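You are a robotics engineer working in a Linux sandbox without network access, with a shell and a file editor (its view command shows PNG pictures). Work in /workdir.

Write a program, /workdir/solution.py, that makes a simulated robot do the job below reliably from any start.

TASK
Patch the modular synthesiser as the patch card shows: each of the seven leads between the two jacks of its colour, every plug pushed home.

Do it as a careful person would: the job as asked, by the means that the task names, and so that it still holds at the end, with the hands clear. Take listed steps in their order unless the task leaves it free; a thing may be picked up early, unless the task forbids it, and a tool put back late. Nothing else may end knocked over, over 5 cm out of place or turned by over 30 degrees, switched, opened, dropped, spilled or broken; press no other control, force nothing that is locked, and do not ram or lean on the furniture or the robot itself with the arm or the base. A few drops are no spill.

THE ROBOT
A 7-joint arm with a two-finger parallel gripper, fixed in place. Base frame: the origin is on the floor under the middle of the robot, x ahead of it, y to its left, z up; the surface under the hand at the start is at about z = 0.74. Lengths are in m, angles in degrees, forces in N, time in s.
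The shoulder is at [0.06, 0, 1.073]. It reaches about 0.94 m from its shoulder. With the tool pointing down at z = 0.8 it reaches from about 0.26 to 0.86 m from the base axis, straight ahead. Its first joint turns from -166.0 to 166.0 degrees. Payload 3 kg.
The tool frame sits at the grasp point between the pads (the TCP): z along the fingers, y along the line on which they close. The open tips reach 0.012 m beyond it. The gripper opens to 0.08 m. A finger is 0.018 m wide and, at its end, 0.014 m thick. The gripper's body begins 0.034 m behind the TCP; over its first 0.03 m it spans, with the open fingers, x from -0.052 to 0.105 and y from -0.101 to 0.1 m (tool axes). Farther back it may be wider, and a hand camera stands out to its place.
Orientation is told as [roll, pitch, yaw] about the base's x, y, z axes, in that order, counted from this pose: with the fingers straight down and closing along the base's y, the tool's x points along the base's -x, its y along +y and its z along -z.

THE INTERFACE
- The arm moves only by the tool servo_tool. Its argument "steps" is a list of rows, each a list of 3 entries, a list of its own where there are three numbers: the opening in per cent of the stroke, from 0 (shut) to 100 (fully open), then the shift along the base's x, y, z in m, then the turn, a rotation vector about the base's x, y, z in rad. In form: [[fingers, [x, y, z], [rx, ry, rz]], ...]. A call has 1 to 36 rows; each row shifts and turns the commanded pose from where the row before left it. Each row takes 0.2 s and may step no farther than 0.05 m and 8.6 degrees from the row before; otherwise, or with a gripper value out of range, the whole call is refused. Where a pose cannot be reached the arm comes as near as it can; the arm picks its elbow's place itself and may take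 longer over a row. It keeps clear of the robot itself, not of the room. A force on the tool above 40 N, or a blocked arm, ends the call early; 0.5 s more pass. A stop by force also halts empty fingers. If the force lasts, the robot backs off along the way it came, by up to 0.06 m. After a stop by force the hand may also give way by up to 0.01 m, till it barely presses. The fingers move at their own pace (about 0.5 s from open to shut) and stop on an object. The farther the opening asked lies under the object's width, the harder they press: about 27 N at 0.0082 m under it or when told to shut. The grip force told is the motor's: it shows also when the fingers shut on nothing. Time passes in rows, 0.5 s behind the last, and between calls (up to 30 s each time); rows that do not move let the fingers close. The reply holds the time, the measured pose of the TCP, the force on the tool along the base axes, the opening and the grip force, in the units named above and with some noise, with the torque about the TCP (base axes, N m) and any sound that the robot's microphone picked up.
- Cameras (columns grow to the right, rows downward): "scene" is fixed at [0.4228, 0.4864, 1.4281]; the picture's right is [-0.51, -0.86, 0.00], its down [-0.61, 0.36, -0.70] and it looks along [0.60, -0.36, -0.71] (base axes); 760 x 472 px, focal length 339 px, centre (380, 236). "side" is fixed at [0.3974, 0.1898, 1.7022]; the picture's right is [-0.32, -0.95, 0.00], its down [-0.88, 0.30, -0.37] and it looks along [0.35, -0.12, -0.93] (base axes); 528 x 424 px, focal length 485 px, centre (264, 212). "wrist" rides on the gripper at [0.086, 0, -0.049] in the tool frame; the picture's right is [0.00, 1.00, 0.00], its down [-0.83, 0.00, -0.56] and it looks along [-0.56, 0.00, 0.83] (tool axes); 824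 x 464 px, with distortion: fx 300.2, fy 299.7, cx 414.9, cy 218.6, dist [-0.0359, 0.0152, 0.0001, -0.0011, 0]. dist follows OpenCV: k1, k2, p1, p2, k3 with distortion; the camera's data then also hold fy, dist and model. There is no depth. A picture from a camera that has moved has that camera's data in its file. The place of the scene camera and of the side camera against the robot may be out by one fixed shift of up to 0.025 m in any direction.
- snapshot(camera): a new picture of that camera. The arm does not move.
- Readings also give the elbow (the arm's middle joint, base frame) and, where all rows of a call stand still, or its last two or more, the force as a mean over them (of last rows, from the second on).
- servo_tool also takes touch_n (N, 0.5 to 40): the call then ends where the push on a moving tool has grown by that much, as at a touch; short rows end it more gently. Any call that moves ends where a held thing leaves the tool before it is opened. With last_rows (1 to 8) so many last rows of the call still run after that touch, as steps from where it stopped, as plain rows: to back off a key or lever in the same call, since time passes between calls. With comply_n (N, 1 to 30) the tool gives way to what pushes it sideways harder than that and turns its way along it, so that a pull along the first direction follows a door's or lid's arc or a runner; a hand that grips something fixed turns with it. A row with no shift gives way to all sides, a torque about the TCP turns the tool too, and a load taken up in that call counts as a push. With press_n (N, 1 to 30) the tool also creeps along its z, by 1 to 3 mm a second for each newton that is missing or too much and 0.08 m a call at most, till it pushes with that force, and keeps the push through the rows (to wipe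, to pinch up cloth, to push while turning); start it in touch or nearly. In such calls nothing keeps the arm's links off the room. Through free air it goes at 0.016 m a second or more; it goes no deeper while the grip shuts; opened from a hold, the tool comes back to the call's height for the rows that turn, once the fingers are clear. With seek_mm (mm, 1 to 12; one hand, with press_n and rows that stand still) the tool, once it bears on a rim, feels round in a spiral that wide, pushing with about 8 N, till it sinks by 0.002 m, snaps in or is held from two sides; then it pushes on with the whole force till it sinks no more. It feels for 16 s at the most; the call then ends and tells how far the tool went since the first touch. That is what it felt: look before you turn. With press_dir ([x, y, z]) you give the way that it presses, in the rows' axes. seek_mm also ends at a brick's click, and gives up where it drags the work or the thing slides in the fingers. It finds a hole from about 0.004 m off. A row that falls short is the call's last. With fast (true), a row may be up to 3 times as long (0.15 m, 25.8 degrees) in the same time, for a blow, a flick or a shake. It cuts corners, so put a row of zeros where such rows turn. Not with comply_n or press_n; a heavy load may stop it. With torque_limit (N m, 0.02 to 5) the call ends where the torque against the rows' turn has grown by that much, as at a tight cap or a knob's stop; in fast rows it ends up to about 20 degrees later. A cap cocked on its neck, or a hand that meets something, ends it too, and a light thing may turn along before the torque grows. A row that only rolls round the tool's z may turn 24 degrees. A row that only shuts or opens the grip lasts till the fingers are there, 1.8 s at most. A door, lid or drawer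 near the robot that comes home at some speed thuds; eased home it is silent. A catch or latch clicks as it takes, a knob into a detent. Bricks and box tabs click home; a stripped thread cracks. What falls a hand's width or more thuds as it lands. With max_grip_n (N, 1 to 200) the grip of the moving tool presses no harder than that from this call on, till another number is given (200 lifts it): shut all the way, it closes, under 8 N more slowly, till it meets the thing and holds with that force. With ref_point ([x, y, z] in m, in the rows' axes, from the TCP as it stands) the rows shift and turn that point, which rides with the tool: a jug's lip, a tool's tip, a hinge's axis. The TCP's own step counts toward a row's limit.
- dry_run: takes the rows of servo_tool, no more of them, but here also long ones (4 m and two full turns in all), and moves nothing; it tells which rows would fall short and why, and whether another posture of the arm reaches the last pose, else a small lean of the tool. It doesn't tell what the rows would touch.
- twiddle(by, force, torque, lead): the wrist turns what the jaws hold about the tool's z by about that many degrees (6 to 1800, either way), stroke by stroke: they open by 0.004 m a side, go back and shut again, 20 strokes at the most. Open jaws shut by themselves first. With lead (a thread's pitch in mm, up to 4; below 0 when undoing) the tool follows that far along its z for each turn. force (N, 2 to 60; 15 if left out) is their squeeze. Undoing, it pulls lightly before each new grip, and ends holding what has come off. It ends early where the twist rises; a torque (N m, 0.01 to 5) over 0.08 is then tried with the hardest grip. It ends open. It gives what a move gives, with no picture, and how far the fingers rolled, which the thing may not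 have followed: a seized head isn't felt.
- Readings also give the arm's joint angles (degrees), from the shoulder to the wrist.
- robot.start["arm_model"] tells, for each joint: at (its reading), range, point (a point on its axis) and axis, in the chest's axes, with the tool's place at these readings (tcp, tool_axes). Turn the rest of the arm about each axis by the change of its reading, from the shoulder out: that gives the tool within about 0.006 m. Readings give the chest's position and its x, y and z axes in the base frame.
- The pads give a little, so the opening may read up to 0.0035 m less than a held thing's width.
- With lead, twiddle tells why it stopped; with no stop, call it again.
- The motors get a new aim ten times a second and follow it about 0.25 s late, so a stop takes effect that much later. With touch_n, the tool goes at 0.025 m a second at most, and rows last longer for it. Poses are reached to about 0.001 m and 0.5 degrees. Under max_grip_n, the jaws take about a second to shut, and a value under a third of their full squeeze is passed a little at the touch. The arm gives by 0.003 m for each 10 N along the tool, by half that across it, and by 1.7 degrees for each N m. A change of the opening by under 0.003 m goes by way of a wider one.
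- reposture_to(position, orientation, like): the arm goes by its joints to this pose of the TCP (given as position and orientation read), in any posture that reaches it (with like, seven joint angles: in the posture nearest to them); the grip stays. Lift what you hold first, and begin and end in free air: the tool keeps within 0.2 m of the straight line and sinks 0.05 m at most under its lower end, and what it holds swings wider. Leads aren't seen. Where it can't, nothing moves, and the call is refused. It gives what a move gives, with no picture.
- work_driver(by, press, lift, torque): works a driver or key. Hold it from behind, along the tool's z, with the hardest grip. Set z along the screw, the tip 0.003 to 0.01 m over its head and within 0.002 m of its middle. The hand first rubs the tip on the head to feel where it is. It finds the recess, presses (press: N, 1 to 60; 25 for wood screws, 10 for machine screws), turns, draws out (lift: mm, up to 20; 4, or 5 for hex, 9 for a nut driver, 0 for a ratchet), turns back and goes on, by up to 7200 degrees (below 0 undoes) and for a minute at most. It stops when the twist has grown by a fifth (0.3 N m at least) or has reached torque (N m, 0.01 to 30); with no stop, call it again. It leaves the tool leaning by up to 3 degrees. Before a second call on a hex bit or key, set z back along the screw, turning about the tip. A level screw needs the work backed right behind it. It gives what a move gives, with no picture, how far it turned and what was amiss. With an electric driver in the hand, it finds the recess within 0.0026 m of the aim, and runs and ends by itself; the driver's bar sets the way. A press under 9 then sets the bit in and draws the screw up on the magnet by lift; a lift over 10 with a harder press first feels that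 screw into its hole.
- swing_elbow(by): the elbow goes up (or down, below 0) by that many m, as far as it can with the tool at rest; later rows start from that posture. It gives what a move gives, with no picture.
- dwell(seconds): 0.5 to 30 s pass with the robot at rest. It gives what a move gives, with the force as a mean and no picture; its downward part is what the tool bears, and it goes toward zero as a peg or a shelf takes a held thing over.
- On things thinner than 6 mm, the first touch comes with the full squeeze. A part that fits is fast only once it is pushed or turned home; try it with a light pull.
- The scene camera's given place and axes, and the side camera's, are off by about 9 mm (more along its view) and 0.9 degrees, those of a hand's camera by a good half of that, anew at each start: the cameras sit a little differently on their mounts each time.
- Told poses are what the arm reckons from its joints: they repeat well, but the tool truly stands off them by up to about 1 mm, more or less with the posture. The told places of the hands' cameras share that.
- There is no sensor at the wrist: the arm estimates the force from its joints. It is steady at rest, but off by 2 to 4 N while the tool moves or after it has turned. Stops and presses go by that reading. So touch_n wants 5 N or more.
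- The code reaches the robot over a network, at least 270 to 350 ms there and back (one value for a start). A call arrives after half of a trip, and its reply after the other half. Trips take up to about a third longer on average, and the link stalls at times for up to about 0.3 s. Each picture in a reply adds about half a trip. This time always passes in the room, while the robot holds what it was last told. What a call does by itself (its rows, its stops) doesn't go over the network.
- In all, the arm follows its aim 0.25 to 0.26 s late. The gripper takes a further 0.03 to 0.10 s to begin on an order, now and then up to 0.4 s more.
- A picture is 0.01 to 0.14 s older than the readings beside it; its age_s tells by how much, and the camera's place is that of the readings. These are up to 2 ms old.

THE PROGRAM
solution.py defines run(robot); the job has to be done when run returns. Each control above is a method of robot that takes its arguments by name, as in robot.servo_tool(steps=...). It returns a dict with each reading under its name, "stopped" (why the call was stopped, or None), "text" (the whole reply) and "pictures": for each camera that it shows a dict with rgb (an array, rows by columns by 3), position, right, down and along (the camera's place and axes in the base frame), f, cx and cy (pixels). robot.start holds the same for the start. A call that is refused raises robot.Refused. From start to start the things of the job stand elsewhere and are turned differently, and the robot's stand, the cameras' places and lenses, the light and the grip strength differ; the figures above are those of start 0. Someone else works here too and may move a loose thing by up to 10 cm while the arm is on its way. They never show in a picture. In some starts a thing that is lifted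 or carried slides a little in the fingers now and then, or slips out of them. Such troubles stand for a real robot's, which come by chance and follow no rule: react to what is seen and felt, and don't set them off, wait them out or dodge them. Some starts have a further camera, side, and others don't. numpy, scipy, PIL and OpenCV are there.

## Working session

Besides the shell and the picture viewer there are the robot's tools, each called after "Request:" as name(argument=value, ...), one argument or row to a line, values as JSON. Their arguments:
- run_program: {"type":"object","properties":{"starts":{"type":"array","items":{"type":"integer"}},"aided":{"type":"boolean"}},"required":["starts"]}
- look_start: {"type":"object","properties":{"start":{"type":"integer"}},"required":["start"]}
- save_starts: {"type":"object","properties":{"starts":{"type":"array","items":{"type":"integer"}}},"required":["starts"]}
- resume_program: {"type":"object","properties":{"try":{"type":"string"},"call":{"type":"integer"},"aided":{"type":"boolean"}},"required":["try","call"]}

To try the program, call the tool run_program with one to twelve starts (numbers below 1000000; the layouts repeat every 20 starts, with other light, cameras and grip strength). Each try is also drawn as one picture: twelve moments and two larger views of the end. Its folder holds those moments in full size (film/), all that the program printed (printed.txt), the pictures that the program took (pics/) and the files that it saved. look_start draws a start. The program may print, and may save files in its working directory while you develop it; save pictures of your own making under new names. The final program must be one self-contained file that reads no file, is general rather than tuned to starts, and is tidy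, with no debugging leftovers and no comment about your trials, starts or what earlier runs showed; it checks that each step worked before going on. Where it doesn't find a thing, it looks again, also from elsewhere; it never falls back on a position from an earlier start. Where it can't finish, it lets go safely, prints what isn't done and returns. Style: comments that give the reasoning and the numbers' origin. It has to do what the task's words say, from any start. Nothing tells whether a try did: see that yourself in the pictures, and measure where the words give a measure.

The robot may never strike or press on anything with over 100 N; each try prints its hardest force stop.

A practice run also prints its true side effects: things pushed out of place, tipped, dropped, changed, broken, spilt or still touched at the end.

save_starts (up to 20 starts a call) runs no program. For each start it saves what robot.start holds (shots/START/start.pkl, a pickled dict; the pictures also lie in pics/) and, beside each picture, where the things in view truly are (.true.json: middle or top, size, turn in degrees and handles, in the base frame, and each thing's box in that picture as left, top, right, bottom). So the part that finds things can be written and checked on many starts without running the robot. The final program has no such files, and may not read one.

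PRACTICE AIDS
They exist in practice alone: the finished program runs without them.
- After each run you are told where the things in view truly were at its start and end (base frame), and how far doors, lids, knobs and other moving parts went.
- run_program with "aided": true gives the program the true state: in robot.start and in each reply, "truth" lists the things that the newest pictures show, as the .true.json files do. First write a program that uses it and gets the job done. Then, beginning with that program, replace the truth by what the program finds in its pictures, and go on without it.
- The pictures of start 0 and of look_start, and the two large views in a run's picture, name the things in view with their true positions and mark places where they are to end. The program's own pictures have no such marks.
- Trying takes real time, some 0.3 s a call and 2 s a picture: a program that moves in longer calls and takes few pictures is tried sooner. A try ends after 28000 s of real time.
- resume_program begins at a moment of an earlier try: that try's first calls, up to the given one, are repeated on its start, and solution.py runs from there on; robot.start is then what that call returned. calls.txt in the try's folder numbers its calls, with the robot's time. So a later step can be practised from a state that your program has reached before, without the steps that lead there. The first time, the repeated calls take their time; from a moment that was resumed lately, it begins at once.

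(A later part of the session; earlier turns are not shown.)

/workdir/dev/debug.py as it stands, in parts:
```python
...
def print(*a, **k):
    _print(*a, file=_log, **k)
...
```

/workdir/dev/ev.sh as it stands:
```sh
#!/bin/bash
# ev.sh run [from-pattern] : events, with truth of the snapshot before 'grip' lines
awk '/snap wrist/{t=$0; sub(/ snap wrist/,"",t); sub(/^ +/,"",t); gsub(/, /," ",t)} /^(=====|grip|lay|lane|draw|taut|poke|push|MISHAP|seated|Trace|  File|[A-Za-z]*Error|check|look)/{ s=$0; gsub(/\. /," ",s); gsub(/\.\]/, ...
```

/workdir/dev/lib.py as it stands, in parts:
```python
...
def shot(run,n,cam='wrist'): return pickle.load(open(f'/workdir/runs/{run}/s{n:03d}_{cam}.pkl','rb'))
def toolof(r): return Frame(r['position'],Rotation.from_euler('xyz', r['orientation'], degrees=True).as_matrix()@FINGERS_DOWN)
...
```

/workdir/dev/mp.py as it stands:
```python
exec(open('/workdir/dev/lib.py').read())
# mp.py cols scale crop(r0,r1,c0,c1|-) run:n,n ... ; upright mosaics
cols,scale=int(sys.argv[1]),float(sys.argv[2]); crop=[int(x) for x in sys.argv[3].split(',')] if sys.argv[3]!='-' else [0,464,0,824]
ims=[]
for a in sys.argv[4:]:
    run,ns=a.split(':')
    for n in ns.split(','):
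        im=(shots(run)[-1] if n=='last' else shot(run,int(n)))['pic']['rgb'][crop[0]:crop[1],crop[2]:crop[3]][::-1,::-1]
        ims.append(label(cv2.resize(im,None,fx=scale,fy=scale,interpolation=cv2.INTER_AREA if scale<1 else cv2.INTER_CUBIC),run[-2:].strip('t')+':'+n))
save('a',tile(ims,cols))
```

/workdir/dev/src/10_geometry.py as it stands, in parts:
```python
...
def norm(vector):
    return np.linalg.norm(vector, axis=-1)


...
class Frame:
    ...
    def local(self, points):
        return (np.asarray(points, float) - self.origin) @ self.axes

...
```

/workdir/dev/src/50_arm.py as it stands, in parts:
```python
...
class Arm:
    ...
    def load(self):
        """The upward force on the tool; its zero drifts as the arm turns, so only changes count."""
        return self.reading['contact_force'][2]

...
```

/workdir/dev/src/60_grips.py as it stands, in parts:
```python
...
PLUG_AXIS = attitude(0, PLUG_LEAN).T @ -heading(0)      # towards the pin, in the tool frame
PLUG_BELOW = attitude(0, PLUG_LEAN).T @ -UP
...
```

```bash
cd /workdir; awk '/^poke/{c++} c>=0' runs/013_start0/log.txt | grep -n -E "" | sed -n '/held red/,$p' | cut -c1-260 | sed -n 1,90p
```

```text
87:held red 19.6 0.9 0.1 True
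88:lane [-233. -248.  -46.] -21
89:   #72 servo[11] t=137.3 w=105 p=[0.4484, 0.0737, 1.2407] o=[-0.1, 10.1, -62.2] f=[-0.1, 1.0, 0.6] g=0.0091 q=[1, -27, 4, 120, 11, 91, 66] e=[-0.01, 0.01, 1.39]  
90:   #73 servo[18] t=141.9 w=109 p=[0.3553, 0.1437, 1.2402] o=[0.0, 15.1, 68.0] f=[0.1, -0.9, -2.7] g=0.0091 q=[31, -33, 0, 124, -9, 101, -37] e=[-0.03, -0.05, 1.38]  
91:   #74 servo[23] t=147.5 w=116 p=[0.6171, 0.148, 0.8517] o=[0.2, -45.3, 35.2] f=[-0.7, 1.8, -2.0] g=0.0091 q=[45, 25, -29, 128, 128, 26, -134] e=[0.23, 0.11, 1.33]  
92:   #75 snap wrist [-154, -45, 54] t4 [-230, -198, -44] t78
93:held red 17.9 0.81 0.21 True
94:   #76 dry_run every row is in reach
95:   #77 servo[2] t=149.6 w=119 p=[0.6176, 0.1487, 0.832] o=[-0.4, -45.0, 35.1] f=[1.4, 2.0, -0.3] g=0.0091 q=[45, 28, -29, 127, 132, 27, -136] e=[0.24, 0.12, 1.32]  
96:   #78 servo[2] t=150.9 w=120 p=[0.6175, 0.1471, 0.8265] o=[0.2, -44.8, 34.7] f=[2.4, 2.3, -1.1] g=0.0091 q=[45, 29, -29, 127, 131, 28, -136] e=[0.24, 0.12, 1.31]  
97:   #79 servo[6] t=153.0 w=122 p=[0.6175, 0.1482, 0.8223] o=[-0.2, -45.3, 35.0] f=[-0.5, -0.1, 2.6] g=0.0091 q=[45, 30, -29, 127, 133, 29, -138] e=[0.24, 0.13, 1.31] {'touch_n': 11} ["stopped in row 6: the force on the tool changed by as much as was asked; t
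98:poke 0 0 -0.0 4
99:   #80 servo[2] t=154.3 w=123 p=[0.617, 0.1484, 0.8293] o=[-0.2, -45.3, 35.0] f=[-1.7, -0.1, -1.5] g=0.0091 q=[45, 29, -29, 127, 132, 28, -137] e=[0.24, 0.12, 1.32]  
100:   #81 servo[2] t=155.6 w=124 p=[0.6204, 0.1499, 0.8347] o=[-0.2, -35.9, 35.1] f=[-1.9, -1.4, -0.7] g=0.0091 q=[44, 28, -25, 125, 113, 19, -118] e=[0.24, 0.12, 1.32]  
101:   #82 servo[3] t=157.0 w=126 p=[0.6196, 0.149, 0.828] o=[0.3, -35.8, 34.8] f=[-2.1, -0.2, -0.8] g=0.0091 q=[44, 29, -25, 124, 113, 20, -118] e=[0.24, 0.13, 1.31]  
102:   #83 servo[6] t=159.0 w=128 p=[0.6198, 0.1495, 0.8171] o=[-0.3, -36.2, 35.2] f=[-0.1, 0.5, 3.4] g=0.0091 q=[44, 31, -25, 124, 117, 20, -122] e=[0.25, 0.13, 1.3] {'touch_n': 11} 
103:poke 2.7 9 6.7 4
104:   #84 servo[1] t=160.1 w=129 p=[0.6199, 0.1496, 0.8171] o=[-0.3, -36.1, 35.1] f=[0.9, 0.8, -2.3] g=0.0091 q=[44, 31, -25, 124, 117, 20, -121] e=[0.25, 0.13, 1.3]  
105:   #85 servo[6] t=162.2 w=130 p=[0.6197, 0.149, 0.8145] o=[0.4, -36.6, 34.7] f=[-3.2, -1.1, 13.5] g=0.0091 q=[43, 31, -25, 124, 118, 21, -122] e=[0.25, 0.13, 1.3] {'touch_n': 16} 
106:push 0 [] 4.7 14
107:   #86 servo[1] t=163.2 w=131 p=[0.6198, 0.149, 0.8145] o=[0.4, -36.3, 34.8] f=[-1.3, -0.4, 1.8] g=0.0091 q=[43, 31, -25, 124, 117, 21, -122] e=[0.25, 0.13, 1.3]  
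108:   #87 servo[3] t=164.6 w=133 p=[0.6216, 0.1507, 0.8152] o=[-0.3, -30.2, 35.2] f=[-3.9, -3.7, -1.2] g=0.0091 q=[43, 32, -23, 123, 102, 16, -107] e=[0.25, 0.13, 1.3] {'touch_n': 15} 
109:   #88 servo[4] t=166.6 w=134 p=[0.6214, 0.1505, 0.8153] o=[0.0, -30.2, 34.9] f=[-3.9, -2.6, -0.2] g=0.0091 q=[43, 32, -23, 123, 102, 17, -106] e=[0.25, 0.13, 1.3] {'touch_n': 16} ["stopped in row 4: the force on the tool changed by as much as was asked; t
110:push 6 [] 4.9 1
111:   #89 servo[3] t=168.1 w=136 p=[0.6183, 0.1486, 0.8143] o=[-0.3, -40.7, 35.3] f=[-0.7, -4.5, -2.6] g=0.0091 q=[43, 31, -26, 125, 126, 24, -132] e=[0.25, 0.13, 1.31] {'touch_n': 15} 
112:   #90 servo[5] t=169.9 w=138 p=[0.6188, 0.1485, 0.8125] o=[0.2, -41.8, 35.0] f=[-2.3, -1.7, 8.5] g=0.0090 q=[43, 31, -26, 125, 128, 26, -133] e=[0.25, 0.13, 1.3] {'touch_n': 16} 
113:push -5 [] 3.4 9
114:   #91 servo[1] t=170.9 w=139 p=[0.6189, 0.1485, 0.8123] o=[0.1, -41.6, 35.0] f=[-0.8, -1.6, 1.5] g=0.0090 q=[43, 31, -26, 125, 128, 26, -133] e=[0.25, 0.13, 1.3]  
115:   #92 servo[4] t=172.6 w=140 p=[0.6214, 0.1506, 0.8144] o=[0.1, -27.8, 34.7] f=[-4.2, -3.8, -5.3] g=0.0091 q=[42, 32, -22, 123, 94, 16, -99] e=[0.25, 0.13, 1.3] {'touch_n': 15} 
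116:   #93 servo[4] t=174.3 w=142 p=[0.6217, 0.1506, 0.8143] o=[0.2, -28.1, 34.9] f=[-9.4, -4.9, 7.9] g=0.0091 q=[42, 32, -22, 123, 95, 16, -100] e=[0.25, 0.13, 1.3] {'touch_n': 16} 
117:push 11 [] 3.7 9
118:   #94 servo[1] t=175.3 w=143 p=[0.6218, 0.1506, 0.8143] o=[0.2, -27.9, 34.9] f=[-8.5, -5.4, 1.6] g=0.0091 q=[42, 32, -22, 123, 94, 16, -100] e=[0.25, 0.13, 1.3]  
119:   #95 servo[4] t=176.9 w=144 p=[0.6241, 0.153, 0.8317] o=[0.3, -28.2, 35.0] f=[1.2, -0.2, -1.2] g=0.0090 q=[42, 29, -22, 124, 90, 16, -96] e=[0.24, 0.13, 1.31]  
120:   #96 servo[3] t=178.5 w=145 p=[0.6185, 0.1495, 0.8322] o=[-0.6, -49.0, 35.4] f=[1.7, 3.2, -0.4] g=0.0090 q=[41, 28, -26, 128, 137, 30, -144] e=[0.24, 0.11, 1.32]  
121:   #97 servo[3] t=179.9 w=147 p=[0.6176, 0.1483, 0.8257] o=[0.1, -48.8, 34.9] f=[1.4, 3.5, 0.3] g=0.0090 q=[41, 28, -26, 128, 137, 31, -143] e=[0.25, 0.11, 1.32]  
122:   #98 servo[6] t=182.0 w=149 p=[0.6186, 0.1475, 0.8212] o=[0.1, -48.9, 34.8] f=[0.1, -0.9, 0.5] g=0.0090 q=[41, 29, -26, 128, 138, 32, -144] e=[0.25, 0.12, 1.31] {'touch_n': 11} ["stopped in row 6: the force on the tool changed by as much as was asked; th
123:poke -3 -4 0.5 0
124:   #99 servo[2] t=183.2 w=150 p=[0.6184, 0.1483, 0.8293] o=[0.1, -48.9, 34.8] f=[-0.8, -0.7, -0.8] g=0.0090 q=[41, 28, -26, 128, 137, 31, -143] e=[0.24, 0.11, 1.32]  
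125:   #100 servo[3] t=184.7 w=151 p=[0.6195, 0.1492, 0.835] o=[0.1, -33.4, 35.1] f=[-1.3, -2.0, -2.3] g=0.0090 q=[39, 28, -20, 125, 106, 16, -112] e=[0.24, 0.11, 1.32]  
126:   #101 servo[3] t=186.2 w=153 p=[0.6183, 0.1488, 0.8281] o=[-0.1, -32.9, 34.8] f=[-1.9, -2.3, -1.7] g=0.0090 q=[39, 28, -20, 124, 107, 15, -113] e=[0.25, 0.12, 1.31]  
127:   #102 servo[6] t=188.3 w=155 p=[0.6186, 0.1482, 0.8249] o=[-0.2, -33.0, 35.3] f=[-0.1, 0.4, 1.8] g=0.0090 q=[39, 29, -20, 124, 107, 16, -114] e=[0.25, 0.12, 1.31] {'touch_n': 11} ["stopped in row 6: the force on the tool changed by as much as was asked; 
128:poke 5.5 12 -0.1 4
129:   #103 servo[2] t=189.6 w=156 p=[0.6185, 0.1483, 0.8322] o=[-0.2, -33.0, 35.3] f=[1.8, 0.1, -0.4] g=0.0091 q=[39, 28, -20, 125, 106, 16, -113] e=[0.24, 0.12, 1.32]  
130:   #104 servo[3] t=191.0 w=157 p=[0.62, 0.1498, 0.8318] o=[0.5, -50.9, 34.5] f=[1.1, 1.3, -0.2] g=0.0091 q=[40, 27, -25, 128, 138, 33, -145] e=[0.24, 0.11, 1.32]  
131:   #105 servo[3] t=192.5 w=159 p=[0.6201, 0.1502, 0.826] o=[-0.2, -51.1, 35.1] f=[1.4, 0.7, 0.6] g=0.0091 q=[40, 28, -25, 128, 140, 33, -146] e=[0.25, 0.11, 1.32]  
132:   #106 servo[6] t=194.6 w=161 p=[0.6197, 0.1499, 0.8209] o=[-0.2, -51.1, 35.1] f=[-1.6, -1.8, 0.7] g=0.0091 q=[40, 29, -25, 128, 140, 34, -147] e=[0.25, 0.11, 1.31] {'touch_n': 11} ["stopped in row 6: the force on the tool changed by as much as was asked;
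133:poke -6 -6 0.8 0
134:   #107 servo[2] t=195.8 w=162 p=[0.62, 0.1499, 0.8295] o=[-0.2, -51.1, 35.1] f=[-0.8, -0.1, -2.0] g=0.0090 q=[40, 28, -25, 128, 139, 33, -146] e=[0.25, 0.11, 1.32]  
135:   #108 servo[3] t=197.3 w=163 p=[0.6165, 0.1471, 0.8357] o=[-0.1, -32.9, 35.1] f=[0.5, -0.1, -1.2] g=0.0091 q=[38, 27, -19, 125, 105, 15, -112] e=[0.24, 0.11, 1.32]  
136:   #109 servo[3] t=198.8 w=165 p=[0.6168, 0.1475, 0.8294] o=[0.0, -33.0, 35.0] f=[0.6, -0.1, 0.0] g=0.0091 q=[38, 28, -19, 125, 106, 15, -114] e=[0.25, 0.11, 1.32]  
137:   #110 servo[6] t=200.8 w=167 p=[0.6161, 0.1471, 0.8251] o=[0.0, -33.0, 35.0] f=[-0.9, -0.7, 2.6] g=0.0090 q=[38, 28, -19, 124, 108, 15, -115] e=[0.25, 0.11, 1.31] {'touch_n': 11} ["stopped in row 6: the force on the tool changed by as much as was asked; 
138:poke 8.5 12 0.3 3
139:   #111 servo[2] t=202.1 w=169 p=[0.616, 0.1474, 0.8326] o=[0.0, -33.0, 35.0] f=[0.0, -0.2, -0.4] g=0.0091 q=[38, 27, -18, 125, 106, 15, -113] e=[0.25, 0.11, 1.32]  
140:   #112 servo[3] t=203.5 w=170 p=[0.6223, 0.151, 0.8323] o=[0.5, -51.1, 34.4] f=[0.8, -0.5, -0.5] g=0.0091 q=[39, 27, -24, 128, 139, 32, -146] e=[0.25, 0.11, 1.32]  
141:   #113 servo[3] t=204.9 w=172 p=[0.6221, 0.1511, 0.8259] o=[-0.5, -50.7, 35.2] f=[-0.4, -1.5, 0.3] g=0.0091 q=[39, 28, -24, 127, 140, 32, -147] e=[0.25, 0.11, 1.31]  
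142:   #114 servo[6] t=207.1 w=174 p=[0.6225, 0.1518, 0.8209] o=[-0.1, -51.2, 34.9] f=[-1.5, 1.1, 2.1] g=0.0091 q=[39, 29, -24, 127, 140, 34, -147] e=[0.25, 0.11, 1.31] {'touch_n': 11} ["stopped in row 6: the force on the tool changed by as much as was asked; 
143:poke -9 -6 1.1 2
144:   #115 servo[2] t=208.5 w=175 p=[0.6223, 0.152, 0.8294] o=[0.6, -51.1, 34.8] f=[-0.3, 1.0, -2.0] g=0.0090 q=[39, 28, -24, 128, 138, 33, -146] e=[0.25, 0.11, 1.32]  
145:MISHAP red the plug did not go into its jack
146:   #116 servo[20] t=213.5 w=182 p=[0.4187, 0.1071, 0.839] o=[-0.3, 45.0, 13.1] f=[-1.0, -0.2, -0.1] g=0.0091 q=[42, 24, -26, 128, 11, 76, -7] e=[0.23, 0.1, 1.33]  
147:   #117 servo[4] t=215.2 w=184 p=[0.4195, 0.1066, 0.7741] o=[-0.3, 44.9, 12.7] f=[-1.8, 0.1, 0.8] g=0.0091 q=[40, 33, -23, 126, 15, 70, -9] e=[0.26, 0.13, 1.3]  
148:   #118 servo[4] t=216.9 w=186 p=[0.419, 0.1063, 0.759] o=[0.2, 45.3, 13.0] f=[0.1, -0.3, -0.3] g=0.0091 q=[39, 36, -22, 125, 16, 69, -10] e=[0.27, 0.13, 1.28] {'touch_n': 10} 
149:   #119 servo[3] t=218.3 w=187 p=[0.419, 0.1063, 0.7591] o=[0.2, 45.2, 13.0] f=[-0.13, 0.07, -0.47] g=0.0181 q=[39, 36, -22, 125, 16, 69, -10] e=[0.27, 0.13, 1.29]  
150:   #120 servo[2] t=219.5 w=188 p=[0.4536, 0.1136, 0.7949] o=[0.2, 45.2, 13.0] f=[0.7, 0.6, -2.0] g=0.0181 q=[39, 34, -24, 119, 14, 76, -9] e=[0.27, 0.13, 1.29]  
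151:   #121 servo[3] t=220.9 w=188 p=[0.4532, 0.1136, 0.7945] o=[0.2, 45.2, 13.0] f=[0.44, 0.58, -2.14] g=0.0181 q=[39, 35, -24, 119, 14, 76, -9] e=[0.27, 0.13, 1.29]  
152:===== red 0
153:   #122 servo[5] t=222.8 w=189 p=[0.4532, 0.1134, 0.9799] o=[0.2, 45.0, 13.0] f=[-1.2, 0.2, -2.7] g=0.0181 q=[41, 13, -27, 118, 5, 96, -2] e=[0.19, 0.06, 1.36]  
154:   #123 servo[4] t=224.3 w=189 p=[0.522, -0.0286, 0.9946] o=[0.4, 20.5, 13.1] f=[-0.3, -1.5, -1.6] g=0.0181 q=[32, 3, -34, 125, -4, 73, -14] e=[0.15, 0.01, 1.39]  
155:   #124 repos[0] t=226.5 w=190 p=[0.5205, -0.0282, 0.9949] o=[-0.2, 19.9, 12.8] f=[0.2, -1.1, -1.7] g=0.0181 q=[11, 2, -13, 126, -5, 72, -12] e=[0.15, -0.0, 1.39] {'position': [0.5210811627062596, -0.028506348540057035, 0.9950171887339585], 'orientation': 
156:   #125 snap wrist [-152, -257, -44] t79 [-244, -195, -45] t85
157:grip red ready [-156. -255.  -46.] [38. 45.  0.] 0.2
158:   #126 dry_run every row is in reach
159:   #127 servo[11] t=231.0 w=193 p=[0.4512, 0.1466, 0.7972] o=[0.4, 45.4, 51.5] f=[1.7, -1.1, -1.8] g=0.0181 q=[26, 31, 1, 121, -18, 72, -11] e=[0.27, 0.1, 1.3]  
160:   #128 snap wrist [-152, -257, -44] t79 [-244, -195, -45] t85
161:   #129 servo[3] t=233.7 w=196 p=[0.4308, 0.1188, 0.767] o=[-0.4, 44.7, 46.3] f=[-0.1, -0.3, -1.8] g=0.0181 q=[24, 32, 0, 126, -17, 66, -9] e=[0.28, 0.1, 1.3]  
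162:   #130 servo[5] t=235.5 w=197 p=[0.4225, 0.1107, 0.7548] o=[0.3, 44.9, 46.9] f=[2.7, -0.5, 2.0] g=0.0181 q=[24, 32, 0, 127, -18, 64, -9] e=[0.28, 0.1, 1.29] {'touch_n': 14} 
163:   #131 servo[3] t=237.1 w=198 p=[0.4226, 0.1109, 0.7548] o=[0.3, 44.8, 46.9] f=[2.56, 0.28, 1.05] g=0.0092 q=[24, 32, 0, 127, -18, 64, -9] e=[0.28, 0.1, 1.29]  
164:   #132 servo[3] t=238.5 w=200 p=[0.4226, 0.1106, 0.7749] o=[0.3, 44.8, 46.9] f=[0.3, 0.4, -1.0] g=0.0092 q=[24, 30, 0, 128, -17, 66, -9] e=[0.27, 0.09, 1.31]  
165:   #133 snap wrist [-153, -258, -24] t79 [-243, -194, -45] t84
166:held red 19.9 0.61 0.03 True
167:lane [-233. -248.  -46.] -21
168:   #134 servo[11] t=242.3 w=205 p=[0.4222, 0.1104, 1.2396] o=[-0.1, 10.2, 46.9] f=[2.6, 0.4, -2.1] g=0.0092 q=[24, -26, -3, 119, -6, 96, -26] e=[0.0, -0.03, 1.39]  
169:   #135 servo[3] t=243.8 w=207 p=[0.3548, 0.1428, 1.2403] o=[-0.1, 15.0, 67.6] f=[0.6, 0.3, -1.4] g=0.0092 q=[30, -33, 2, 124, -8, 101, -38] e=[-0.03, -0.05, 1.38]  
170:   #136 servo[23] t=249.3 w=214 p=[0.6177, 0.148, 0.8523] o=[-0.6, -44.8, 35.7] f=[2.5, -0.1, 0.1] g=0.0092 q=[43, 25, -27, 128, 128, 25, -135] e=[0.23, 0.11, 1.33]  
171:   #137 snap wrist [-154, -45, 54] t10 [-191, -221, -40] t67
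172:held red 19.1 0.76 0.23 True
173:   #138 dry_run every row is in reach
174:   #139 servo[2] t=251.3 w=217 p=[0.6174, 0.1481, 0.8332] o=[0.6, -45.4, 34.5] f=[1.0, 0.2, -0.7] g=0.0092 q=[43, 28, -27, 127, 131, 27, -137] e=[0.24, 0.12, 1.32]  
175:   #140 servo[2] t=252.6 w=218 p=[0.6175, 0.1486, 0.828] o=[-0.4, -45.0, 35.2] f=[1.6, 0.7, -2.8] g=0.0092 q=[43, 28, -27, 127, 132, 27, -138] e=[0.24, 0.12, 1.32]  
176:   #141 servo[6] t=254.6 w=221 p=[0.6181, 0.1477, 0.8179] o=[0.4, -45.1, 34.7] f=[-1.6, 1.2, 7.1] g=0.0092 q=[43, 30, -27, 126, 132, 28, -138] e=[0.25, 0.12, 1.31] {'touch_n': 11} 
```

```bash
cd /workdir; for r in 012_start0 012_start1 012_start2; do echo == $r; grep -B1 -E "^(poke|push)" runs/$r/log.txt | grep -v '^--' | sed -E 's/ t=[0-9.]+ w=[0-9]+//; s/ q=.*e=\[[^]]*\]//; s/\["stopped in row ([0-9]+): the force.*heard/STOP\1 heard/; s/\["stopped in row ([0-9]+): the force.*/STOP\1/' | cut -c1-170 | paste - - | sed -E 's/ +/ /g' | head -40; done
```

```text
== 012_start0
 #59 servo[7] p=[0.6168, 0.1473, 0.8214] o=[0.1, -44.7, 35.0] f=[-2.6, -1.1, 3.0] g=0.0091 {'touch_n': 11} STOP7	poke 0 [ 0.5 -0.5 -1. ] 13.0
held red 18.4 0.84 10.3	poke -3 [ 0.2 0.7 -6.1] 7.9
 #65 servo[5] p=[0.6194, 0.149, 0.809] o=[-0.3, -45.2, 35.0] f=[-4.1, -3.0, 11.5] g=0.0091 {'touch_n': 15} ['heard: snap']	push 3 ['snap'] 0.2
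held red 21.9 0.8 9.9	poke 0 [ 0.3 -0.3 -6.7] 7.3
 #103 servo[5] p=[0.6759, 0.0466, 0.8131] o=[-0.3, -45.5, 34.9] f=[-3.6, -0.8, 8.8] g=0.0086 {'touch_n': 15} ['heard: snap']	push 0 ['snap'] 1.0
held yellow 16.4 0.68 9.7	poke 0 [ 0.3 0.8 -3.4] 10.6
held yellow 16.4 0.64 9.7	poke -3 [-0.4 1.2 -4.4] 9.6
 #134 servo[6] p=[0.6313, 0.0936, 0.8109] o=[0.0, -44.6, 35.1] f=[-3.0, -2.5, 2.3] g=0.0090 {'touch_n': 15} ['heard: snap', "stopped in row 6: the force on the tool cha	push 3 ['snap'] 4.0
 #217 servo[6] p=[0.6295, 0.0936, 0.8258] o=[0.2, -44.9, 35.2] f=[0.4, 0.3, 0.4] g=0.0089 {'touch_n': 11} STOP6	poke 0 [-0.4 -0.4 0.2] 14.2
held yellow 14.6 0.55 10.0	poke -3 [0.7 0. 0.8] 14.8
 #224 servo[7] p=[0.6332, 0.0947, 0.8246] o=[0.0, -44.9, 35.1] f=[0.3, -2.0, -0.6] g=0.0088 {'touch_n': 11} STOP4	poke 3 [0.6 0.7 5.5] 19.5
 #227 servo[7] p=[0.6253, 0.0901, 0.824] o=[-0.4, -45.5, 35.2] f=[-0.4, 1.1, 1.7] g=0.0088 {'touch_n': 11} STOP5	poke -6 [0. 0.7 5. ] 19.0
 #230 servo[6] p=[0.6347, 0.0963, 0.8188] o=[-0.7, -45.5, 35.5] f=[0.4, -0.8, 0.4] g=0.0088 {'touch_n': 11} STOP6	poke 6 [ 0.7 0.1 -0.2] 13.9
 #233 servo[7] p=[0.623, 0.0885, 0.824] o=[-0.3, -45.3, 35.2] f=[-1.9, 0.3, 2.0] g=0.0088 {'touch_n': 11} STOP4	poke -9 [-0.1 0.7 5. ] 19.0
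 #236 servo[7] p=[0.6379, 0.099, 0.8235] o=[-0.3, -45.3, 35.6] f=[-0.2, -0.1, 0.4] g=0.0088 {'touch_n': 11} STOP5	poke 9 [-0.3 0.9 4.5] 18.5
== 012_start1
held red 18.9 0.94 10.5	poke 0 [ 0.7 -0.5 -6.4] 7.6
 #61 servo[6] p=[0.6734, 0.0796, 0.8096] o=[0.1, -45.0, 20.1] f=[-2.8, -1.7, 9.6] g=0.0085 {'touch_n': 15} ['heard: snap']	push 0 ['snap'] 0.4
 #113 servo[6] p=[0.7022, -0.0339, 0.8247] o=[0.2, -45.1, 19.8] f=[-0.1, 0.9, 1.8] g=0.0090 {'touch_n': 11} STOP6	poke 0 [ 0.4 -0.5 -1.5] 12.5
held red 21.6 0.97 10.8	poke -3 [ 0.2 0.4 -4.7] 9.3
 #119 servo[6] p=[0.706, -0.0325, 0.8117] o=[-0.2, -45.1, 19.7] f=[-3.5, -2.4, 10.3] g=0.0090 {'touch_n': 15} ['heard: snap']	push 3 ['snap'] -0.2
held yellow 19.1 1.07 9.8	poke 0 [ 0.4 -0.2 -6.8] 7.2
 #164 servo[5] p=[0.6722, 0.0242, 0.8114] o=[-0.2, -45.3, 19.8] f=[-0.8, -1.0, 7.8] g=0.0090 {'touch_n': 15} 	push 0 [] 2.0
 #166 servo[3] p=[0.6709, 0.0236, 0.8097] o=[-0.2, -45.3, 20.2] f=[5.4, -0.5, 12.4] g=0.0090 {'touch_n': 15} 	push -3 ['snap'] 0.3
held yellow 18.6 1.03 10.1	poke 0 [ 0.6 0.2 -6.7] 7.3
 #242 servo[5] p=[0.7021, -0.0616, 0.8098] o=[-0.2, -45.4, 19.8] f=[0.8, -0.8, 8.8] g=0.0088 {'touch_n': 15} ['heard: snap']	push 0 ['snap'] 0.9
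held blue 26.9 1.15 9.7	poke 0 [ 0.7 -0.1 -15.1] -1.1
 #353 servo[1] p=[0.6697, -0.0324, 0.8151] o=[0.0, -45.1, 19.7] f=[0.1, -1.5, 4.9] g=0.0085 {'touch_n': 15} 	push 0 [] -2.1
 #355 servo[1] p=[0.6673, -0.0333, 0.815] o=[0.1, -45.0, 20.0] f=[5.5, -2.5, 3.8] g=0.0086 {'touch_n': 15} 	push -3 [] -2.2
 #357 servo[2] p=[0.6722, -0.0312, 0.8145] o=[-0.3, -44.8, 19.8] f=[-5.4, -4.6, 5.7] g=0.0090 {'touch_n': 15} 	push 3 [] -2.8
 #359 servo[2] p=[0.6749, -0.0304, 0.8141] o=[0.3, -44.8, 19.5] f=[-9.0, -6.6, 3.9] g=0.0088 {'touch_n': 15} 	push 6 [] -3.2
held blue 17.6 0.81 10.5	poke 0 [ 0.8 -0.1 -6.8] 7.2
 #384 servo[5] p=[0.669, -0.0326, 0.8086] o=[0.2, -45.2, 19.8] f=[-1.8, -1.8, 8.6] g=0.0088 {'touch_n': 15} ['heard: snap']	push 0 ['snap'] 0.6
== 012_start2
held red 19.1 0.85 10.3	poke 0 [ 0.1 -1.2 -6.2] 7.8
 #61 servo[6] p=[0.5824, 0.0509, 0.8103] o=[0.4, -45.2, 32.8] f=[-1.9, 0.1, 11.3] g=0.0090 {'touch_n': 15} ['heard: snap']	push 0 ['snap'] 0.9
held red 19.1 0.75 10.5	poke 0 [-0.3 0.1 -6.5] 7.5
 #99 servo[6] p=[0.6368, -0.0526, 0.8101] o=[0.0, -45.1, 33.2] f=[-0.1, 2.3, 1.6] g=0.0088 {'touch_n': 15} ['heard: snap', "stopped in row 6: the force on the tool chan	push 0 ['snap'] 0.6
held yellow 19.4 0.93 10.1	poke 0 [-0.2 -0.6 -6.9] 7.1
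 #142 servo[5] p=[0.5928, -0.0041, 0.81] o=[0.5, -45.3, 33.2] f=[-2.7, 2.1, 11.2] g=0.0089 {'touch_n': 15} ['heard: snap']	push 0 ['snap'] 0.3
held yellow 19.4 0.89 10.2	poke 0 [-0.4 -0. -7.3] 6.7
 #196 servo[5] p=[0.6423, -0.0799, 0.8099] o=[-0.3, -45.5, 33.3] f=[-4.0, 1.2, 11.3] g=0.0088 {'touch_n': 15} ['heard: snap']	push 0 ['snap'] 0.3
 #237 servo[6] p=[0.6046, -0.0595, 0.8233] o=[0.1, -45.3, 32.9] f=[-0.3, -0.8, 2.2] g=0.0085 {'touch_n': 11} STOP6	poke 0 [ 0.4 0.7 -0.6] 13.4
held blue 19.6 0.62 10.1	poke -3 [-1. 1.4 -6.4] 7.6
 #243 servo[6] p=[0.6066, -0.0569, 0.8098] o=[0.0, -45.1, 32.9] f=[-7.8, 3.1, 9.8] g=0.0087 {'touch_n': 15} ['heard: snap']	push 3 ['snap'] -0.2
held blue 18.1 0.73 10.3	poke 0 [-0.7 0.2 -6.7] 7.3
 #297 servo[5] p=[0.6479, -0.1073, 0.8088] o=[0.1, -45.2, 32.9] f=[-0.3, 3.9, 10.1] g=0.0086 {'touch_n': 15} ['heard: snap']	push 0 ['snap'] 0.3
```

```bash
cd /workdir; for r in 013_start0 013_start1 013_start16 013_start2; do echo == $r; dev/ev.sh $r | grep -E "^(poke|push)" | sed -E "s/\[('snap',? ?)+\]/SNAP/; s/\[\] //" | awk '/^poke/{printf "\n%s", $0} /^push/{printf " ;%s", substr($0,5)}' | cut -c1-190 | grep ';' ; done
```

```text
== 013_start0
poke 2.7 9 6.7 4 ; 0 4.7 14 ; 6 4.9 1 ; -5 3.4 9 ; 11 3.7 9
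poke 0 0 5.6 10 | #137 [-154 -45 54] t10 [-191 -221 -40] t67 ; 0 6.0 4 ; 6 4.5 17 ; -5 5.4 13 ; 11 3.3 14
poke 2.7 9 5.9 2 ; 0 SNAP -0.3 9
poke 0 0 5.7 3 | #185 [-154 -43 53] t1 [-191 -230 -42] t73 ; 0 SNAP 0.2 14
poke 0 0 5.4 10 | #209 [-154 -43 11] t0 [-41 -12 68] t10 ; 0 6.0 17 ; 6 4.4 13 ; -5 5.1 14 ; 11 4.4 11
poke 2.7 9 5.3 2 ; 0 SNAP -0.4 5
poke 0 0 6.6 0 | #250 [-99 -43 53] t0 [-189 -165 -44] t77 ; 0 SNAP 0.7 10
poke 2.7 9 6.9 3 ; 0 SNAP 0.7 13
poke 0 0 6.7 6 | #371 [-124 -180 -42] t74 [-42 -44 53] t1 ; 0 SNAP 1.9 9
poke 0 0 6.7 6 | #459 [-145 -226 -43] t75 [-42 -43 55] t2 ; 0 2.5 12 ; 6 3.0 6 ; -5 SNAP 0.7 14
poke 0 0 5.4 7 | #488 [15 -12 66] t7 [-41 -43 11] t1 ; 0 4.0 16 ; 6 1.9 10 ; -5 2.6 8 ; 11 4.6 15
poke 2.7 9 5.5 1 ; 0 SNAP -0.5 6
poke 0 0 6.0 4 | #547 [-70 -43 53] t5 [-143 -121 -35] t55 ; 0 2.6 14 ; 6 2.0 12 ; -5 2.6 3 ; 11 3.2 13
poke 2.7 9 6.5 7 ; 0 2.1 11 ; 6 4.6 15 ; -5 2.9 12 ; 11 4.8 15
poke 5.5 12 4.1 6 ; 0 -0.4 8 ; 6 3.6 13 ; -5 1.4 12 ; 11 3.7 13
poke -9 -6 3.5 10 ; 0 10.5 3 ; 6 11.7 1 ; -5 10.2 4 ; 11 12.5 6
poke 2.7 9 5.8 5 ; 0 3.8 13 ; 6 3.6 9 ; -5 4.5 9 ; 11 1.7 9
poke 5.5 12 6.3 2 ; 0 2.6 15 ; 6 3.2 10 ; -5 3.4 6 ; 11 2.8 11
poke 0 0 6.7 7 | #731 [-148 -182 -45] t94 [-70 -43 53] t2 ; 0 SNAP 0.6 12
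poke 2.7 9 6.1 4 ; 0 3.9 12 ; 6 3.6 11 ; -5 4.3 10 ; 11 3.1 12
poke 5.5 12 5.5 2 ; 0 2.9 13 ; 6 2.8 9 ; -5 3.2 4 ; 11 2.9 9
== 013_start1
poke 0 0 6.4 2 | #54 [-154 -43 54] t7 [-147 -169 -39] t80 ; 0 3.9 15 ; 6 3.9 7 ; -5 4.6 -2 ; 11 4.7 8
poke 2.7 9 6.3 1 ; 0 SNAP 0.1 9
poke 0 0 6.3 2 | #129 [-154 -43 11] t0 [-42 -9 67] t2 ; 0 SNAP 0.6 12
poke 0 0 6.1 1 | #171 [-98 -43 53] t1 [-179 -192 -43] t76 ; 0 SNAP 0.1 7
poke 0 0 6.9 -2 | #249 [-98 -43 11] t0 [-14 -9 66] t4 ; 0 SNAP 0.9 6
poke 0 0 6.2 0 | #291 [-43 -41 53] t8 ; 0 5.6 0 ; 6 5.9 0 ; -5 5.2 -1 ; 11 6.6 0
poke 2.7 9 4.7 4 ; 0 7.0 1 ; 6 7.7 0 ; -5 6.4 -1 ; 11 7.6 1
poke 5.5 12 6.2 5 ; 0 5.6 2 ; 6 6.2 2 ; -5 5.1 14 ; 11 6.5 0
poke 2.7 9 6.2 4 ; 0 3.0 16 ; 6 2.9 11 ; -5 3.8 8 ; 11 2.7 14
poke 5.5 12 5.4 6 ; 0 2.9 11 ; 6 2.3 12 ; -5 5.2 3 ; 11 0.3 10
poke 2.7 9 6.1 2 ; 0 1.0 12 ; 6 3.2 8 ; -5 3.5 6 ; 11 4.3 9
poke 5.5 12 5.9 1 ; 0 SNAP -0.9 7
poke 0 0 7.0 -3 | #514 [-41 -43 12] t1 [14 -9 66] t1 ; 0 -1.4 -1 ; 6 -0.9 2 ; -5 -1.3 1 ; 11 -0.4 6
poke 2.7 9 7.5 0 ; 0 -1.0 4 ; 6 1.4 9 ; -5 -1.8 2 ; 11 1.7 10
poke -3 -4 7.6 0 ; 0 5.1 1 ; 6 5.1 16 ; -5 4.5 17 ; 11 0.4 11
poke 5.5 12 7.6 3 ; 0 2.8 11 ; 6 1.7 11 ; -5 2.8 12 ; 11 0.8 9
poke -6 -6 6.8 -2 ; 0 4.0 14 ; 6 3.3 12 ; -5 3.6 12 ; 11 1.9 9
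poke 8.5 12 7.5 -2 ; 0 -1.3 1 ; 6 -2.6 -2 ; -5 0.2 7 ; 11 -2.9 0
poke -9 -6 7.7 -3 ; 0 3.0 11 ; 6 2.4 9 ; -5 2.8 8 ; 11 2.0 9
poke 0 0 6.8 1 | #631 [-41 -43 12] t0 [12 -9 67] t1 ; 0 SNAP 0.0 8
poke 0 0 5.9 -1 | #677 [-70 -43 54] t5 [-158 -199 -43] t75 ; 0 3.9 14 ; 6 2.2 4 ; -5 2.2 0 ; 11 3.6 0
poke 2.7 9 7.0 0 ; 0 SNAP -0.2 5
poke 0 0 6.4 2 | #728 [-70 -43 11] t0 [42 -9 66] t1 ; 0 SNAP 0.2 7
poke 0 0 5.9 -2 | #776  ; 0 SNAP 0.4 6
poke 0 0 6.4 0 | #881  ; 0 SNAP 0.5 8
== 013_start16
poke 2.7 9 7.3 6 ; 0 3.1 13 ; 6 3.9 8 ; -5 1.0 9 ; 11 2.3 4
poke 0 0 5.2 5 | #118 [-154 -46 53] t13 [-231 -202 -44] t82 ; 0 5.4 -2 ; 6 5.1 12 ; -5 5.7 -2 ; 11 2.1 7
poke 2.7 9 5.7 4 ; 0 2.9 16 ; 6 3.0 11 ; -5 4.2 10 ; 11 3.2 12
poke 0 0 6.0 -1 | #192 [-326 -234 -46] t91 [-155 -44 55] t0 ; 0 SNAP -0.1 6
poke 0 0 5.6 0 | #230 [-43 -11 65] t2 [-155 -42 10] t0 ; 0 SNAP 0.0 -1
poke 0 0 6.1 0 | #271 [-100 -45 55] t5 [-165 -161 -43] t76 ; 0 1.0 10 ; 6 SNAP 2.3 5
poke 2.7 9 6.1 6 ; 0 4.0 15 ; 6 3.5 11 ; -5 3.8 10 ; 11 3.0 12
poke 5.5 12 5.1 5 ; 0 1.5 11 ; 6 SNAP 0.3 9
poke 0 0 7.3 2 | #402 [-43 -44 53] t1 [-128 -178 -43] t75 ; 0 SNAP -0.0 8
poke 2.7 9 5.5 2 ; 0 SNAP -0.4 10
poke 0 0 6.6 0 | #503 [-145 -158 -46] t90 [-70 -45 55] t1 ; 0 SNAP -0.5 8
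poke 0 0 5.0 2 | #558 [43 -12 66] t10 [-71 -43 11] t0 ; 0 6.3 -3 ; 6 4.3 11 ; -5 4.8 10 ; 11 2.5 7
poke 2.7 9 6.0 2 ; 0 SNAP -0.2 11
poke 0 0 6.0 0 | #642  ; 0 SNAP -0.2 11
poke 0 0 6.9 3 | #715  ; 0 SNAP -0.8 8
== 013_start2
poke 2.7 9 6.6 2 ; 0 SNAP -0.4 11
poke 0 0 6.6 -4 | #96 [-155 -43 11] t1 [-41 -8 66] t1 ; 0 SNAP 0.0 5
poke 0 0 6.4 2 | #139 [-176 -187 -42] t75 [-98 -44 53] t4 ; 0 SNAP 0.9 12
poke 0 0 6.8 -4 | #177 [-13 -8 66] t0 [-99 -43 11] t0 ; 0 SNAP 0.4 2
poke 2.7 9 6.8 4 ; 0 SNAP -0.7 9
poke 0 0 6.8 -5 | #260 [14 -8 65] t1 [-43 -43 11] t0 ; 0 SNAP -0.1 0
poke 0 0 6.8 0 | #302 [-70 -44 54] t3 [-231 -195 -42] t75 ; 0 SNAP 0.1 10
poke 0 0 5.7 -4 | #340 [-70 -43 11] t1 [41 -9 66] t1 ; 0 SNAP 0.3 8
poke 2.7 9 5.8 4 ; 0 SNAP -0.3 15
poke 0 0 6.4 -2 | #476  ; 0 SNAP 0.2 6
poke 0 0 7.2 5 | #508  ; 0 SNAP 1.5 9
```

```bash
cd /workdir; cat dev/lib.py dev/t10.py; python3 - <<'E'
import pickle
d=pickle.load(open('runs/013_start0/s137_wrist.pkl','rb'))
for t in d['truth']: print(t)
E
```

```text
import glob,pickle,json,sys,time
for _f in sorted(glob.glob('/workdir/dev/src/*.py')): exec(compile(open(_f).read(),_f,'exec'))
def start(k): return pickle.load(open(f'/workdir/shots/{k}/start.pkl','rb'))
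def save(name,im,scale=1):
    im=np.clip(im,0,255).astype('u1')
    if im.ndim==3: im=im[...,::-1]
    if scale!=1: im=cv2.resize(im,None,fx=scale,fy=scale,interpolation=cv2.INTER_AREA if scale<1 else cv2.INTER_CUBIC)
    cv2.imwrite('/workdir/pics/'+name+'.png',im)
def tile(ims,cols):
    ims=[np.dstack([i]*3) if i.ndim==2 else i for i in ims]
    H=max(i.shape[0] for i in ims)+3;W=max(i.shape[1] for i in ims)+3
    ims=[cv2.copyMakeBorder(i.astype('f4'),0,H-i.shape[0],0,W-i.shape[1],0) for i in ims]
    while len(ims)%cols: ims.append(np.zeros_like(ims[0]))
    return np.vstack([np.hstack(ims[r:r+cols]) for r in range(0,len(ims),cols)])
def label(im,t):
    im=np.ascontiguousarray(np.clip(im,0,255).astype('u1')); cv2.putText(im,str(t),(4,16),0,.55,(255,0,255),2); return im
np.set_printoptions(precision=4,suppress=True,linewidth=200)
def shots(run):
    return [pickle.load(open(f,'rb')) for f in sorted(glob.glob(f'/workdir/runs/{run}/s[0-9]*_wrist.pkl'),key=lambda f:int(f.split('/s')[-1].split('_')[0]))]
def shot(run,n,cam='wrist'): return pickle.load(open(f'/workdir/runs/{run}/s{n:03d}_{cam}.pkl','rb'))
def toolof(r): return Frame(r['position'],Rotation.from_euler('xyz', r['orientation'], degrees=True).as_matrix()@FINGERS_DOWN)
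def sheet(run,ns,cols=3,scale=0.75,crop=None,name='a'):
    ims=[]
    for n in ns:
        f=glob.glob(f'/workdir/runs/{run}/s{n:03d}_*.pkl')[0]; im=pickle.load(open(f,'rb'))['pic']['rgb']
        if crop: im=im[crop[0]:crop[1],crop[2]:crop[3]]
        ims.append(label(cv2.resize(im,None,fx=scale,fy=scale,interpolation=cv2.INTER_AREA if scale<1 else cv2.INTER_CUBIC),n))
    save(name,tile(ims,cols))
exec(open('/workdir/dev/lib.py').read())
import re
for run in sys.argv[1:]:
    L=open(f'runs/{run}/log.txt').read().split('\n'); n=None; out=[]
    for i,l in enumerate(L):
        m=re.match(r'\s+#(\d+) snap',l)
        if m: n=int(m.group(1))
        if l.startswith('held'):
            _,c,edge,drop,below=l.split(); s=shot(run,n); T=toolof(s['r'])
            ps=[t for t in s['truth'] if c in t['name'] and 'plug' in t['name']]
            if not ps: continue
            p=min(ps,key=lambda t:norm(np.array(t['centre'])-T.origin)); loc=T.local(p['centre'])
            nxt=L[i+1][:44] if L[i+1][:4] in('poke','push') else ''
            out.append('%s %d edge %s below %s | true along %.1f below %.1f y %.1f tilt %s yaw %s  %s'%(c,n,edge,below,loc@PLUG_AXIS*1e3,loc@PLUG_BELOW*1e3,loc[1]*1e3,p['tilt'],p['yaw'],nxt))
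        if l.startswith('MISHAP'): out.append(l[:60])
    idx=[i for i,o in enumerate(out) if 'go home' in o]
    for i in idx[:2]: print('\n'.join(out[i-8:i]));print()
{'name': 'red modular lead', 'centre': [0.592, 0.134, 0.816], 'corners': [[0.465, 0.146, 0.76], [0.655, 0.106, 0.842], [0.647, 0.122, 0.803], [0.465, 0.146, 0.76]], 'top_z': 0.891}
{'name': 'red patch plug', 'centre': [0.624, 0.153, 0.844], 'size': [0.01, 0.01, 0.05], 'yaw': 150.0, 'tilt': 10, 'foot_top_z': [0.818, 0.87]}
{'name': 'red patch plug', 'centre': [0.444, 0.15, 0.751], 'size': [0.01, 0.01, 0.05], 'yaw': -67.0, 'tilt': 67, 'foot_top_z': [0.735, 0.767]}
{'name': 'blue modular lead', 'centre': [0.757, 0.362, 0.743], 'corners': [[0.713, 0.283, 0.745], [0.774, 0.277, 0.745], [0.781, 0.427, 0.742], [0.746, 0.429, 0.742]], 'top_z': 0.745}
{'name': 'blue patch plug', 'centre': [0.707, 0.261, 0.745], 'size': [0.01, 0.01, 0.05], 'yaw': 6.0, 'tilt': 90, 'foot_top_z': [0.74, 0.75]}
{'name': 'blue patch plug', 'centre': [0.772, 0.254, 0.745], 'size': [0.01, 0.01, 0.05], 'yaw': 155.0, 'tilt': 90, 'foot_top_z': [0.74, 0.75]}
{'name': 'pink modular lead', 'centre': [0.652, 0.361, 0.743], 'corners': [[0.615, 0.284, 0.745], [0.655, 0.275, 0.745], [0.68, 0.424, 0.742], [0.641, 0.426, 0.742]], 'top_z': 0.745}
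{'name': 'pink patch plug', 'centre': [0.61, 0.261, 0.745], 'size': [0.01, 0.01, 0.05], 'yaw': -1.0, 'tilt': 90, 'foot_top_z': [0.74, 0.75]}
{'name': 'pink patch plug', 'centre': [0.65, 0.253, 0.745], 'size': [0.01, 0.01, 0.05], 'yaw': 134.0, 'tilt': 90, 'foot_top_z': [0.74, 0.75]}
{'name': 'yellow modular lead', 'centre': [0.504, 0.236, 0.743], 'corners': [[0.46, 0.163, 0.745], [0.495, 0.151, 0.745], [0.538, 0.298, 0.742], [0.506, 0.305, 0.742]], 'top_z': 0.745}
{'name': 'yellow patch plug', 'centre': [0.452, 0.141, 0.745], 'size': [0.01, 0.01, 0.05], 'yaw': -18.0, 'tilt': 90, 'foot_top_z': [0.739, 0.751]}
{'name': 'yellow patch plug', 'centre': [0.487, 0.129, 0.745], 'size': [0.01, 0.01, 0.05], 'yaw': 131.0, 'tilt': 90, 'foot_top_z': [0.74, 0.75]}
{'name': 'green modular lead', 'centre': [0.798, -0.346, 0.743], 'corners': [[0.773, -0.264, 0.745], [0.782, -0.412, 0.742], [0.813, -0.416, 0.742], [0.815, -0.262, 0.745]], 'top_z': 0.745}
{'name': 'green patch plug', 'centre': [0.772, -0.241, 0.745], 'size': [0.01, 0.01, 0.05], 'yaw': 170.0, 'tilt': 90, 'foot_top_z': [0.74, 0.75]}
{'name': 'green patch plug', 'centre': [0.814, -0.239, 0.745], 'size': [0.01, 0.01, 0.05], 'yaw': 28.0, 'tilt': 90, 'foot_top_z': [0.74, 0.75]}
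{'name': 'orange modular lead', 'centre': [0.695, -0.343, 0.743], 'corners': [[0.675, -0.41, 0.742], [0.707, -0.411, 0.742], [0.726, -0.262, 0.745], [0.684, -0.257, 0.745]], 'top_z': 0.745}
```

```bash
cd /workdir; cat > dev/t11.py <<'E'
exec(open('/workdir/dev/lib.py').read())
import re
for d in sorted(glob.glob('runs/%s_start*'%sys.argv[1])):
    run=d.split('/')[-1]
    L=open(f'runs/{run}/log.txt').read().split('\n'); n=None; out=[]; prevn=None
    for i,l in enumerate(L):
        m=re.match(r'\s+#(\d+) snap',l)
        if m: prevn,n=n,int(m.group(1))
        if l.startswith('held'):
            c,edge=l.split()[1:3]; s=shot(run,n); T=toolof(s['r'])
            ps=[t for t in s['truth'] if c in t['name'] and 'plug' in t['name']]
            if not ps: continue
            p=min(ps,key=lambda t:norm(np.array(t['centre'])-T.origin)); loc=T.local(p['centre'])
            if norm(loc)>0.04: continue
            low=T.origin[2]<0.8
            if low:
                q=[t for t in shot(run,prevn)['truth'] if c in t['name'] and 'plug' in t['name']]
                q=min(q,key=lambda t:norm(np.array(t['centre'])-T.origin)) if q else {'tilt':-1}
                out.append('\n%s %s pre%d'%(run[9:],c[:3],90-q['tilt']))
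            out.append('| e%s a%.0f b%.1f t%d'%(edge,loc@PLUG_AXIS*1e3,loc@PLUG_BELOW*1e3,90-p['tilt'] if low else p['tilt']))
        if l.startswith('poke'): out.append('.')
        if l.startswith('push'): out.append('S' if 'snap' in l else 'j')
    print(' '.join(out).replace('j j j j','J').replace('. ','.'),end='')
E
python3 dev/t11.py 013
```

```text
0 red pre4 | e19.6 a8 b9.6 t4 | e17.9 a8 b8.5 t4 ..J .....
0 red pre11 | e19.9 a9 b7.9 t11 | e19.1 a8 b8.1 t10 .J .S | e20.9 a11 b10.6 t1 .S 
0 red pre17 | e24.1 a12 b8.2 t11 | e22.4 a11 b7.9 t10 .J .S 
0 yel pre0 | e20.1 a10 b10.3 t1 | e19.4 a9 b10.3 t0 .S 
0 yel pre15 | e19.4 a8 b7.8 t13 | e18.4 a8 b8.5 t12 ..S 
0 blu pre4 | e19.6 a9 b9.9 t4 | e18.6 a9 b9.4 t1 .S | e18.4 a9 b10.3 t2 .j j S 
0 blu pre15 | e30.9 a19 b7.5 t10 | e30.1 a19 b6.8 t7 .J .S 
0 gre pre6 | e19.4 a9 b9.3 t5 | e20.9 a9 b9.2 t5 .J .J ..J ...J 
0 gre pre15 | e18.9 a7 b6.8 t15 | e34.4 a7 b7.6 t14 ..J ..J ...
0 gre pre0 | e19.9 a9 b9.6 t0 | e35.6 a9 b10.0 t2 .S 
0 gre pre15 | e20.4 a9 b7.6 t15 | e19.1 a8 b7.6 t15 ..J ..J ...
1 red pre8 | e19.1 a8 b8.7 t7 | e18.1 a8 b9.5 t7 .J .S 
1 red pre0 | e21.1 a10 b10.1 t0 | e19.4 a9 b9.9 t2 .S 
1 yel pre3 | e18.9 a8 b10.5 t4 | e18.4 a8 b10.5 t1 .S 
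1 yel pre15 | e17.1 a5 b10.3 t0 | e16.1 a6 b11.2 t4 .S 
1 blu pre0 | e19.9 a9 b10.1 t-1 | e18.9 a9 b11.3 t8 .J .J ..J ...
1 blu pre14 | e15.9 a4 b9.9 t1 | e14.9 a4 b10.7 t1 
1 blu pre15 | e20.4 a8 b7.9 t15 | e19.4 a9 b8.0 t15 ..J ..J ...
1 blu pre15 | e20.1 a8 b7.6 t14 | e18.9 a8 b8.0 t13 ..J ..S 
1 blu pre9 | e14.6 a4 b10.8 t0 
1 blu pre3 | e21.9 a11 b10.3 t0 | e29.6 a11 b10.9 t1 .J .J .J .J .J .J .J 
1 blu pre0 | e19.4 a7 b10.2 t0 | e17.9 a7 b10.9 t1 .S 
1 gre pre8 | e19.4 a8 b8.5 t8 | e18.9 a8 b9.2 t5 .J .S 
1 gre pre11 | e16.9 a6 b10.4 t-1 | e16.1 a6 b10.3 t1 .S 
1 ora pre3 | e19.6 a9 b9.8 t3 .S .S
10 red pre0 | e18.6 a7 b10.4 t-1 | e16.9 a7 b10.9 t1 .S | e20.1 a10 b10.0 t1 .S
16 red pre7 | e20.1 a7 b8.8 t7 | e19.4 a8 b8.9 t7 ..J .....
16 red pre15 | e20.1 a9 b7.3 t15 | e18.6 a8 b7.5 t13 .J .J .....
16 red pre0 | e19.9 a8 b9.5 t0 | e18.4 a8 b10.4 t0 .S 
16 red pre0 | e19.1 a8 b10.0 t0 | e18.1 a8 b9.1 t2 .S 
16 yel pre5 | e20.9 a8 b9.3 t5 | e19.9 a9 b9.6 t5 .j S 
16 yel pre15 | e19.9 a8 b7.5 t15 | e18.1 a7 b7.7 t14 ..J ..j S 
16 blu pre0 | e19.9 a8 b10.0 t0 | e18.9 a9 b10.8 t1 .S 
16 blu pre15 | e18.9 a6 b7.4 t12 | e17.6 a7 b7.6 t12 ..S 
16 gre pre0 | e20.9 a10 b10.5 t0 | e20.1 a9 b8.8 t1 .S 
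16 gre pre15 | e20.1 a8 b7.8 t15 | e18.4 a8 b7.1 t10 .J .S .S .S
2 red pre8 | e20.1 a8 b8.7 t7 | e19.4 a9 b9.9 t7 ..S 
2 red pre0 | e20.4 a9 b10.1 t0 | e19.9 a9 b10.5 t1 .S 
2 yel pre5 | e19.1 a8 b8.9 t4 | e18.1 a8 b8.6 t4 .S 
2 yel pre0 | e20.4 a9 b10.4 t0 | e19.4 a9 b11.1 t0 .S 
2 blu pre10 | e20.1 a8 b8.6 t9 | e19.9 a9 b9.0 t9 ..S 
2 blu pre0 | e18.6 a7 b10.1 t0 | e18.1 a8 b10.6 t1 .S 
2 gre pre3 | e18.9 a8 b9.5 t3 | e18.6 a8 b9.4 t3 .S 
2 gre pre0 | e19.4 a7 b10.1 t0 | e17.9 a8 b10.4 t1 .S ..S .S .S
7 red pre0 | e20.6 a10 b9.9 t1 | e19.6 a9 b10.5 t0 .S | e21.1 a10 b10.1 t1 .S
```

```bash
cd /workdir; grep -B1 -E "^held" runs/013_start0/log.txt | grep snap | awk '{print $1}' | tr '\n' ' '; echo; grep -B1 -E "^held" runs/013_start16/log.txt | grep snap | awk '{print $1}' | tr '\n' ' '
```

```text
#71 #75 #133 #137 #185 #207 #209 #246 #250 #323 #325 #367 #371 #459 #485 #488 #543 #547 #654 #658 #727 #731 #785 #787 
#50 #54 #114 #118 #188 #192 #228 #230 #267 #271 #347 #349 #398 #402 #455 #457 #499 #503 #556 #558 #638 #642 #715 
```

```bash
cd /workdir; python3 dev/mp.py 6 2.4 110,400,360,470 013_start16:188,114,267,347,398,455
```

```text
(no output)
```

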